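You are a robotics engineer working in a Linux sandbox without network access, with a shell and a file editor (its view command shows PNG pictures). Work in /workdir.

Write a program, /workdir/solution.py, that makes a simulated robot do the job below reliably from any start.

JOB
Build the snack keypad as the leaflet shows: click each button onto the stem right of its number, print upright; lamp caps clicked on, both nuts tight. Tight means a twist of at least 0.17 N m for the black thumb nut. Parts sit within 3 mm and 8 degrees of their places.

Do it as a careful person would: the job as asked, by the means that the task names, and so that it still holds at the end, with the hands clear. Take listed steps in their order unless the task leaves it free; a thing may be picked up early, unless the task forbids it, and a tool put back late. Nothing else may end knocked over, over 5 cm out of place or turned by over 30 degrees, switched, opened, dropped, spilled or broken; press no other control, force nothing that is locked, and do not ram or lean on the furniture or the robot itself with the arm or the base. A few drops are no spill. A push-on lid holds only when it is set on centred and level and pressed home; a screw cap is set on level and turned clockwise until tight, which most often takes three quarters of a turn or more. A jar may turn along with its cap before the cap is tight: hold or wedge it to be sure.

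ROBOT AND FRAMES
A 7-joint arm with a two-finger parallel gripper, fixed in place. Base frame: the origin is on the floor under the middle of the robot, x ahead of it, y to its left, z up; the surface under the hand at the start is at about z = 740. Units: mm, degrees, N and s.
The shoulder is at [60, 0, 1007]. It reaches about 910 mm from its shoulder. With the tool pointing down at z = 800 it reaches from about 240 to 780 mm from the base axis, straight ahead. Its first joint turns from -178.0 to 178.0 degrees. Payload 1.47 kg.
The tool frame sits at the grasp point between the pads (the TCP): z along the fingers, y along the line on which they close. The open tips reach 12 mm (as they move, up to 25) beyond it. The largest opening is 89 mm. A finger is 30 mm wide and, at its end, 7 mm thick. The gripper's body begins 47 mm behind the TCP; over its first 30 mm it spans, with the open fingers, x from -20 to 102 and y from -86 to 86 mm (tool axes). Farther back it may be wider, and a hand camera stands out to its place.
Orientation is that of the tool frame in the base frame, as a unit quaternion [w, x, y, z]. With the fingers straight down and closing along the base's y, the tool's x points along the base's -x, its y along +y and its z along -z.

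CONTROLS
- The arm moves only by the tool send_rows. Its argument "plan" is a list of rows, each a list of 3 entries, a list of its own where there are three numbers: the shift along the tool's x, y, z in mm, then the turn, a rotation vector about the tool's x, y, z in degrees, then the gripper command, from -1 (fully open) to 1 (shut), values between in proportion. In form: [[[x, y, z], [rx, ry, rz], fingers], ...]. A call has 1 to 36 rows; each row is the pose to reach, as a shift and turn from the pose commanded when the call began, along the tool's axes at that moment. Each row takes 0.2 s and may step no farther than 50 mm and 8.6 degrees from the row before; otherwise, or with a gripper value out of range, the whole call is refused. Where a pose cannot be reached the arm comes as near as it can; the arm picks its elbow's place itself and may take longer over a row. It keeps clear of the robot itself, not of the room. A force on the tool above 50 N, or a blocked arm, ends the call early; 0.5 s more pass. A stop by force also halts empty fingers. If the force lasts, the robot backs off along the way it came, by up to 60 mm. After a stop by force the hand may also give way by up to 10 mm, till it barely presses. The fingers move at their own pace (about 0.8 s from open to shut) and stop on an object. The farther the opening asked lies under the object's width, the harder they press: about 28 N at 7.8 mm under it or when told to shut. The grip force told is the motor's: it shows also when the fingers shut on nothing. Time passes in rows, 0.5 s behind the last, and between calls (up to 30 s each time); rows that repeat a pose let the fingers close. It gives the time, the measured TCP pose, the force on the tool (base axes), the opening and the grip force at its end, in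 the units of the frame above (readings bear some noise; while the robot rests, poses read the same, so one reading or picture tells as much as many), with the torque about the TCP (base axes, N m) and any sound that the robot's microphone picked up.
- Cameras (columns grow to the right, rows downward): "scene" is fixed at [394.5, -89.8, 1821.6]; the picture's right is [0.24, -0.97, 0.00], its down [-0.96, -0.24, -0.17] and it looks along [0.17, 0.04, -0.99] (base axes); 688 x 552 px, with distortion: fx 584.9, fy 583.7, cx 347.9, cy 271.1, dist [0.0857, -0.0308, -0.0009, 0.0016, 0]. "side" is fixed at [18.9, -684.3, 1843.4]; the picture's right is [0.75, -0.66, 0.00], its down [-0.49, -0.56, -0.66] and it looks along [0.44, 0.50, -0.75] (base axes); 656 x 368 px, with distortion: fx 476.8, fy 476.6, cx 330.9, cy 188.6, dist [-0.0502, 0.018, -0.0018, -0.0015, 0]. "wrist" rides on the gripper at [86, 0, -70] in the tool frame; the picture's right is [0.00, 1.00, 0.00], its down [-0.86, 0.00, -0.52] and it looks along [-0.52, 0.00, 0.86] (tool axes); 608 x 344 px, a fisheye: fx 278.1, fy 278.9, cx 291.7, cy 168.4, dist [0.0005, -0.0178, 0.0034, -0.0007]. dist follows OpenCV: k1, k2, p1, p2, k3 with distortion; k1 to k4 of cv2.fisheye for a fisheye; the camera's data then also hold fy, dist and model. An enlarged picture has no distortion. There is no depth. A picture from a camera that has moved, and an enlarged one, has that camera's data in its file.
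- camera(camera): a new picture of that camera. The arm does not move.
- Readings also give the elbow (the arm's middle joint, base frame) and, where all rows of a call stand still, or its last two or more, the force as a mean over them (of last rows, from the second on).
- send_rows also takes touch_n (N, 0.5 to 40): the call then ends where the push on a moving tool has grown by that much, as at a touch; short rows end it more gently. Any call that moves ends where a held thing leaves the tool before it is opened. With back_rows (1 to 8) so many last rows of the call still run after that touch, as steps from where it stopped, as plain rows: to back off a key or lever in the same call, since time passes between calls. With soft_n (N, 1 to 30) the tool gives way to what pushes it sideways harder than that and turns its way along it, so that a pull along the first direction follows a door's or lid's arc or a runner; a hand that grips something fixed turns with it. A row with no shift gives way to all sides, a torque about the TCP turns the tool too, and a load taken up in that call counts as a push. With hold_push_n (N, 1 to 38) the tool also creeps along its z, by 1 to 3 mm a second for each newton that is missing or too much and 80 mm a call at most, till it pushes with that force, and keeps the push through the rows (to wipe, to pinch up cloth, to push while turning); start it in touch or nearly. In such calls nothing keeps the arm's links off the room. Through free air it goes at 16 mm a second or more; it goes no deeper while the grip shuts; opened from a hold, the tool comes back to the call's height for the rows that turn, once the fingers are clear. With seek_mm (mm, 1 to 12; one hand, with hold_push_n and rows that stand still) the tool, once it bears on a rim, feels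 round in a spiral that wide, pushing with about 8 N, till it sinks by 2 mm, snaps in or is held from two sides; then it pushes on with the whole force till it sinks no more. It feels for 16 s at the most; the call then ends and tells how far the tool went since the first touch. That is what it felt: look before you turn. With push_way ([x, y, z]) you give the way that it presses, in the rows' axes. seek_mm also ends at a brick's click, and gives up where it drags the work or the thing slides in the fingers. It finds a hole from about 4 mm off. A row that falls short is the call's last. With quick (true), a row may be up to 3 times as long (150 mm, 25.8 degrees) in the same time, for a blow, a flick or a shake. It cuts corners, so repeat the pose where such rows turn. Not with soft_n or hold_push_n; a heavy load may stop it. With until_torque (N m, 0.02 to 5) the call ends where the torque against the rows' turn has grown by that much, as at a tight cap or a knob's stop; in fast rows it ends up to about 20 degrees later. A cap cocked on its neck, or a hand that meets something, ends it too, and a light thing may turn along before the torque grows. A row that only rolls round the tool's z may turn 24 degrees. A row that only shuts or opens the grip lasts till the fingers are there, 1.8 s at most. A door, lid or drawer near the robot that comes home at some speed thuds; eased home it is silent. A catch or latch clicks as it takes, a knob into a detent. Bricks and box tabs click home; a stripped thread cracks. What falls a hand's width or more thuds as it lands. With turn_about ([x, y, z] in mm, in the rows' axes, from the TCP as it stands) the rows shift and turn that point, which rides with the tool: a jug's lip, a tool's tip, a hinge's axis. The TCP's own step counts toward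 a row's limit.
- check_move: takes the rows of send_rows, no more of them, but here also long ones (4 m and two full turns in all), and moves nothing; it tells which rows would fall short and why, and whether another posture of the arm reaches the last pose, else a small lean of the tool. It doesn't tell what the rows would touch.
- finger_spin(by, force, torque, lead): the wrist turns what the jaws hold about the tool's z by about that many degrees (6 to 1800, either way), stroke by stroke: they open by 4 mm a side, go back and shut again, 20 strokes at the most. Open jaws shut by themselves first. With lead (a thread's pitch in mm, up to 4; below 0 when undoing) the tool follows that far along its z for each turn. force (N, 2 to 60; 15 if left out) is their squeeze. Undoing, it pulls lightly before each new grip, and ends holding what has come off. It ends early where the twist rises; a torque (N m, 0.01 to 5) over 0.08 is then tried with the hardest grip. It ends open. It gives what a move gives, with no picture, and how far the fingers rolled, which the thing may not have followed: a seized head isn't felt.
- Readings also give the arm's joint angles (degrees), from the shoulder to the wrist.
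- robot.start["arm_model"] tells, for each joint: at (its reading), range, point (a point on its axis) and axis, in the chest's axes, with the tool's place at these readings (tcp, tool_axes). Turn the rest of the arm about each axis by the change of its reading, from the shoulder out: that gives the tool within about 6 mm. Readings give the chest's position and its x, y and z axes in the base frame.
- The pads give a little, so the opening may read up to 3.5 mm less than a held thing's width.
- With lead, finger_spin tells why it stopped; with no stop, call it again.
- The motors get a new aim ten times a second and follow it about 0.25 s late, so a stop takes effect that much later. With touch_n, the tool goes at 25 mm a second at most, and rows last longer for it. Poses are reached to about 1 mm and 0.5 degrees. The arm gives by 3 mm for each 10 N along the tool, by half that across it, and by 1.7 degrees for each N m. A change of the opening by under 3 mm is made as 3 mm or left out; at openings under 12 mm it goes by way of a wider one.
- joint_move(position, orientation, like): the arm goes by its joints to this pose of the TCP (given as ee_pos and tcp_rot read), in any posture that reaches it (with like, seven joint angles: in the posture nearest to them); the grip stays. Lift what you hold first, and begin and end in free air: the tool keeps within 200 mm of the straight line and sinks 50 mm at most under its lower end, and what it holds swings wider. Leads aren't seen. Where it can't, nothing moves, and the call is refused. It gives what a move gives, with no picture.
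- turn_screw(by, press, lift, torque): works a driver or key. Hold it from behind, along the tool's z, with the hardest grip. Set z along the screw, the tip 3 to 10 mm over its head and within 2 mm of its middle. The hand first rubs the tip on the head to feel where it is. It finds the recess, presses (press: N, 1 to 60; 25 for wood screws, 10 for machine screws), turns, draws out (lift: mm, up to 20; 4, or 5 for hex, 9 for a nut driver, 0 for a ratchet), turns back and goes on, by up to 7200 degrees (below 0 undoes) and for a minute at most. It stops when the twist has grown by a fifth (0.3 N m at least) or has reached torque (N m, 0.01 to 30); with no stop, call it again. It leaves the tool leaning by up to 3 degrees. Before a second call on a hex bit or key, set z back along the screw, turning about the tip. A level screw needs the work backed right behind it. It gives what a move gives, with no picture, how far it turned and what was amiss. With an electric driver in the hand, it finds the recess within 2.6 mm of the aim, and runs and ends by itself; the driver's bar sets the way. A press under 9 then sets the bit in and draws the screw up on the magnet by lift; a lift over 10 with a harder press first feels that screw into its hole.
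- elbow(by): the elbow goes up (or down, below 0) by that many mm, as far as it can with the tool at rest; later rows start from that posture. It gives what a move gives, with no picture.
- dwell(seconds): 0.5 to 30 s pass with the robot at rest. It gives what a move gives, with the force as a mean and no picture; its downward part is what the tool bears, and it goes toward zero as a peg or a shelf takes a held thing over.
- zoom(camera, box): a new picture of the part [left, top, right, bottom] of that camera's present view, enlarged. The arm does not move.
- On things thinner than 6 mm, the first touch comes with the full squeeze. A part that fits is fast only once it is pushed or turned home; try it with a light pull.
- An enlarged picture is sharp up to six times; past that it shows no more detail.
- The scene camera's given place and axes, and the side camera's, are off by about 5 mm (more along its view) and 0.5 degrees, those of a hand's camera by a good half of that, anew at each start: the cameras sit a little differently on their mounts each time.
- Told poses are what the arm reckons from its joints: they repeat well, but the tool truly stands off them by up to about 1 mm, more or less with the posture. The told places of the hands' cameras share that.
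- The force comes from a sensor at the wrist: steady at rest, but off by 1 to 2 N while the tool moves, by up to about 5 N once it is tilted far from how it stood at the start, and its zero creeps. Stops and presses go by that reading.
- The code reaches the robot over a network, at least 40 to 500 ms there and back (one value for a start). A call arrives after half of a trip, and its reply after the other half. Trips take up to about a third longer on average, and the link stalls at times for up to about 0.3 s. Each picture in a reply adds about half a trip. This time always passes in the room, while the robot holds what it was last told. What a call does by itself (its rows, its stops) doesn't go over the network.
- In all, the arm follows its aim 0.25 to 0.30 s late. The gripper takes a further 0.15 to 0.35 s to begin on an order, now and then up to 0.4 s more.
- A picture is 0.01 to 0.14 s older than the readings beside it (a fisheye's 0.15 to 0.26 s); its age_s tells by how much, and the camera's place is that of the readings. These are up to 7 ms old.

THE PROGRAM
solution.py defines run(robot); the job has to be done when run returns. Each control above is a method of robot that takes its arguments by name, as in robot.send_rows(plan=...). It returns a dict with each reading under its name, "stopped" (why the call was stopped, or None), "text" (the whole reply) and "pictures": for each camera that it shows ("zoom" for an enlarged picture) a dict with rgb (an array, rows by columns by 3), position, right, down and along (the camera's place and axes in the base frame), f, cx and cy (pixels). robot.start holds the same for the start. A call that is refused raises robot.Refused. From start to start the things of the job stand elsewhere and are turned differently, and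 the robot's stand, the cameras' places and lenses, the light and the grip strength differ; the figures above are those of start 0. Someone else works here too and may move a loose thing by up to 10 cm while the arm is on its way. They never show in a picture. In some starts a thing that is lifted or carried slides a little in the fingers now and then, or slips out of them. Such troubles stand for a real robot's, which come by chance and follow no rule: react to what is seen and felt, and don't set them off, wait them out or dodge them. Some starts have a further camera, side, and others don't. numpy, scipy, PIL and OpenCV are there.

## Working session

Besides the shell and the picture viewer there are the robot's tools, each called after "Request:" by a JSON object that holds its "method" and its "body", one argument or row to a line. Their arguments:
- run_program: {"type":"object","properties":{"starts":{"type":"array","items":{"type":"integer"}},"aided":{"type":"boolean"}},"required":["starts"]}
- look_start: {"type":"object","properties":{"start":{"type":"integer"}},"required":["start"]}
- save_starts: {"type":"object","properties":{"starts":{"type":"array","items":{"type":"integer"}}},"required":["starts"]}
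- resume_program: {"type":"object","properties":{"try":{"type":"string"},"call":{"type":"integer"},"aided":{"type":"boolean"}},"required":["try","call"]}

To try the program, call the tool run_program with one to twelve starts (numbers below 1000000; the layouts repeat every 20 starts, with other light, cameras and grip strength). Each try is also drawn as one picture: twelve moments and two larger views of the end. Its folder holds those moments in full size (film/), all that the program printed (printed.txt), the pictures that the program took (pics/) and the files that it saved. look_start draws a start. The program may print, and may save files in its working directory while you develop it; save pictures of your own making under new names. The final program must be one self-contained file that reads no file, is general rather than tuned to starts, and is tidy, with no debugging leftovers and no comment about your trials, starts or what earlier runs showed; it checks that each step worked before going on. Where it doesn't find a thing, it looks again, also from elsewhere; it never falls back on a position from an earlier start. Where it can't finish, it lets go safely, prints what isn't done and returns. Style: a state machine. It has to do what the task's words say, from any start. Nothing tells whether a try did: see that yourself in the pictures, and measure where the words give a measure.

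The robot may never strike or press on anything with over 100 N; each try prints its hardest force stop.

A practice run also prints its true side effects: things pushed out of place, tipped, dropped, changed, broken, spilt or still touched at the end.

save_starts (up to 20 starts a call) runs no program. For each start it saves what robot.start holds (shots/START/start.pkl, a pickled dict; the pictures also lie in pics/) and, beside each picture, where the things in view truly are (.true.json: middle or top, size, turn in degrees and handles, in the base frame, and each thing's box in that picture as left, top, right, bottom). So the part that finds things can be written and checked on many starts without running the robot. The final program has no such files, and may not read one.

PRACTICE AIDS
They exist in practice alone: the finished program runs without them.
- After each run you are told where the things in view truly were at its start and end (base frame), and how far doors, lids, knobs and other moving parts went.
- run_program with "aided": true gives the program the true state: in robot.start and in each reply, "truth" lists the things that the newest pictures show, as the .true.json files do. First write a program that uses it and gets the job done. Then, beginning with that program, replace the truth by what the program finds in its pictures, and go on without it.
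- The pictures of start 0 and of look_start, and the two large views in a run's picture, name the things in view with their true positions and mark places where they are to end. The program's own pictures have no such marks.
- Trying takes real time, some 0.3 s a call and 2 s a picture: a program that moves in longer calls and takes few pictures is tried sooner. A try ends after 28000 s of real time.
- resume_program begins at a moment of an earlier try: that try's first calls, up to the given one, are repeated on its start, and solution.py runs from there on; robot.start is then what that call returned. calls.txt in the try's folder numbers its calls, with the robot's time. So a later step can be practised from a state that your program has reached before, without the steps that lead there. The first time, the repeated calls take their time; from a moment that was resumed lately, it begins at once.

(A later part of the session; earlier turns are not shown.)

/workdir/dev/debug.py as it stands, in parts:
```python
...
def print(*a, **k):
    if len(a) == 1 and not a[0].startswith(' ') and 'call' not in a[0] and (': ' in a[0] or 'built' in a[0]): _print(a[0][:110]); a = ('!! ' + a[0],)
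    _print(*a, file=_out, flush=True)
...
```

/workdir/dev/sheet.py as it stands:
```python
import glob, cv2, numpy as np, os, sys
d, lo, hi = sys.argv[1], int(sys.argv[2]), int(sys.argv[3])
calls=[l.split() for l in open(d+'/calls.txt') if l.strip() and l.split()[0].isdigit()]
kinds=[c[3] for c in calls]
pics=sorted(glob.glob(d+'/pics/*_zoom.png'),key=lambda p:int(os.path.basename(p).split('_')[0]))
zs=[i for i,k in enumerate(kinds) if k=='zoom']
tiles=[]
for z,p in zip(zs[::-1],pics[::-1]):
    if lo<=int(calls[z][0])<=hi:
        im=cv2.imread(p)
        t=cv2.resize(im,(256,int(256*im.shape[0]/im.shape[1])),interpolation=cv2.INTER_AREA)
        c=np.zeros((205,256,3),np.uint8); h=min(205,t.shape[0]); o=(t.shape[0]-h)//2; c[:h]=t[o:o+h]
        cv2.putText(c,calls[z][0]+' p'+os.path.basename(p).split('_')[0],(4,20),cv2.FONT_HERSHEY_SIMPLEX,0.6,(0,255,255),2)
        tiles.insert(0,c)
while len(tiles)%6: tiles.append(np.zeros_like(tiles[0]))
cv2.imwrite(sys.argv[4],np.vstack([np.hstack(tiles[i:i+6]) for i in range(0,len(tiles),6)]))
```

```bash
cd /workdir; python3 - <<'E'
import glob, cv2, numpy as np, os
tiles=[]
for s in [526,532]+list(range(536,546)):
    d=f'runs/045_start{s}'
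    calls=[l.split() for l in open(d+'/calls.txt') if l.strip() and l.split()[0].isdigit()]
    kinds=[c[3] for c in calls]
    pics=sorted(glob.glob(d+'/pics/*_zoom.png'),key=lambda p:int(os.path.basename(p).split('_')[0]))
    zs=[i for i,k in enumerate(kinds) if k=='zoom']
    ends=[i for i,k in enumerate(kinds) if k=='finger_spin' and kinds[i+1]!='finger_spin']
    print(s,len(ends),end='; ')
    for e in ends:
        im=cv2.imread(pics[zs.index([z for z in zs if z>e][0])-len(zs)])
        c=cv2.resize(im,(160,160),interpolation=cv2.INTER_AREA)
        cv2.putText(c,str(s),(4,16),cv2.FONT_HERSHEY_SIMPLEX,0.5,(0,255,255),2)
        tiles.append(c)
top=np.vstack([np.hstack(tiles[i:i+8]) for i in range(0,len(tiles),8)])
cv2.imwrite('/tmp/nuts.png',np.vstack([top,cv2.imread('runs/045_start545/film.png')[600:]]))
c=[l.split() for l in open('runs/045_start532/calls.txt') if l.split() and l.split()[0].isdigit()]
print([x[0] for x in c if x[3]=='finger_spin'])
E
python3 dev/sheet.py runs/045_start532 640 735 /tmp/a.png; cmp solution.py keep/solution_045.py && cmp solution.py runs/045_start545/solution.py && echo "final file = tested file"; grep -n -i -E "debug|open\(|truth|imwrite|\.save|pickle|DRIFT =|trial" solution.py; grep -n "^import\|^from" solution.py
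```

```text
526 2; 532 2; 536 2; 537 2; 538 2; 539 2; 540 2; 541 2; 542 2; 543 2; 544 2; 545 2; ['745', '746', '747', '748', '779', '780', '781', '782']
final file = tested file
6:import collections
7:import contextlib
8:import functools
9:import itertools
10:from dataclasses import dataclass, field
12:import cv2
13:import numpy as np
14:from scipy import ndimage
15:from scipy.optimize import least_squares
16:from scipy.spatial.transform import Rotation
```

View /tmp/nuts.png

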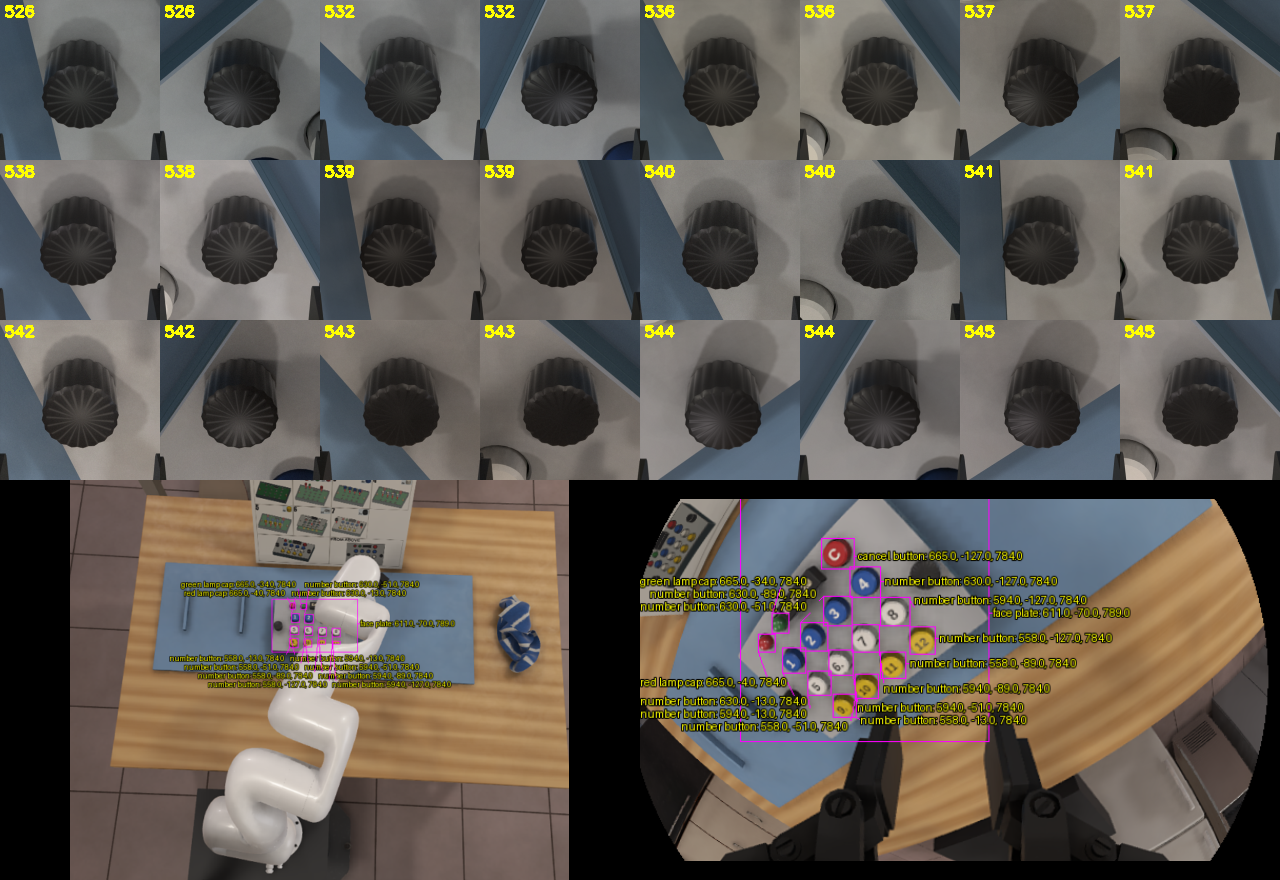

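View /tmp/a.png

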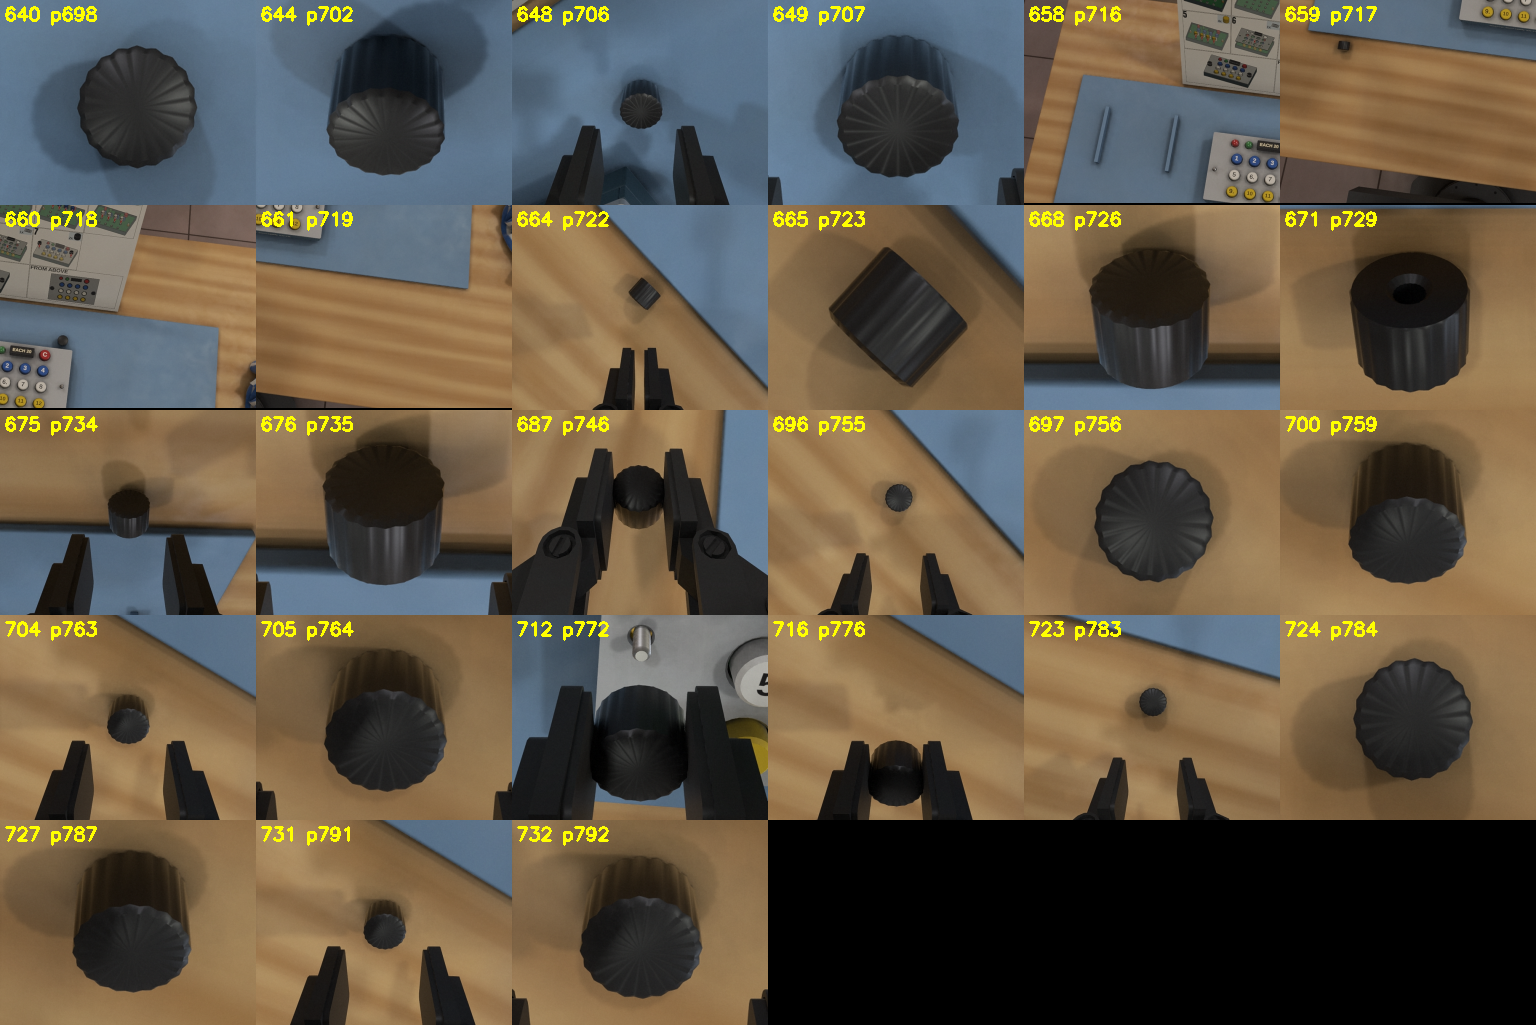

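```bash
cd /workdir; python3 dev/sheet.py runs/045_start532 585 639 /tmp/a.png; awk '$1>=585 && $1<=639{printf "%s:%s(%s) ", $1, substr($4,1,2), $2}' runs/045_start532/calls.txt
```

```text
585:jo(889.0) 586:dw(890.1) 587:zo(890.2) 588:se(893.2) 589:jo(895.4) 590:dw(896.5) 591:zo(896.5) 592:zo(896.7) 593:se(899.6) 594:se(901.2) 595:se(904.6) 596:se(907.4) 597:se(909.0) 598:se(911.3) 599:jo(914.1) 600:dw(915.2) 601:zo(915.2) 602:zo(915.4) 603:zo(915.5) 604:zo(915.6) 605:jo(920.9) 606:dw(922.0) 607:zo(922.1) 608:jo(925.2) 609:dw(926.3) 610:zo(926.4) 611:se(929.5) 612:jo(931.6) 613:dw(932.7) 614:zo(932.8) 615:zo(933.0) 616:se(935.7) 617:se(937.5) 618:se(941.1) 619:se(945.0) 620:jo(945.9) 621:dw(947.0) 622:zo(947.1) 623:zo(947.3) 624:se(948.6) 625:se(950.2) 626:se(951.2) 627:se(952.3) 628:se(955.2) 629:se(957.3) 630:se(959.5) 631:jo(960.9) 632:dw(962.0) 633:zo(962.1) 634:jo(964.9) 635:dw(966.0) 636:zo(966.0) 637:jo(969.1) 638:dw(970.2) 639:zo(970.3) 
```

View /tmp/a.png

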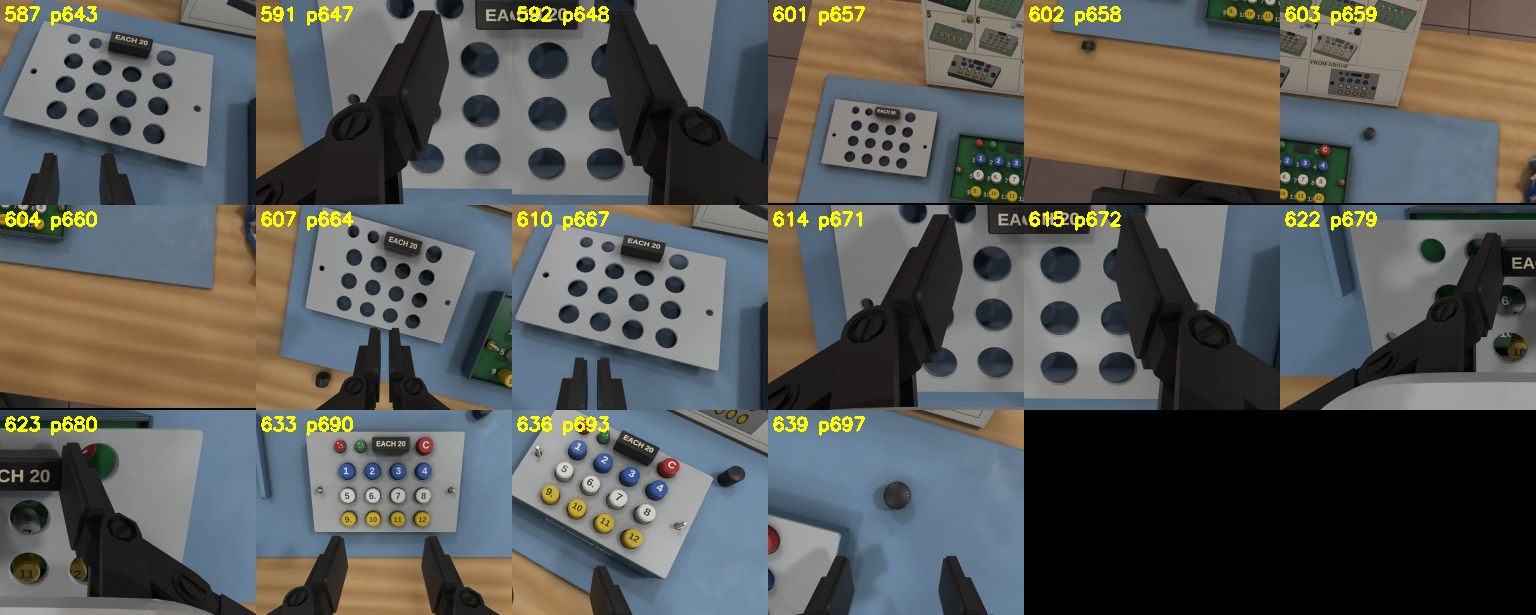

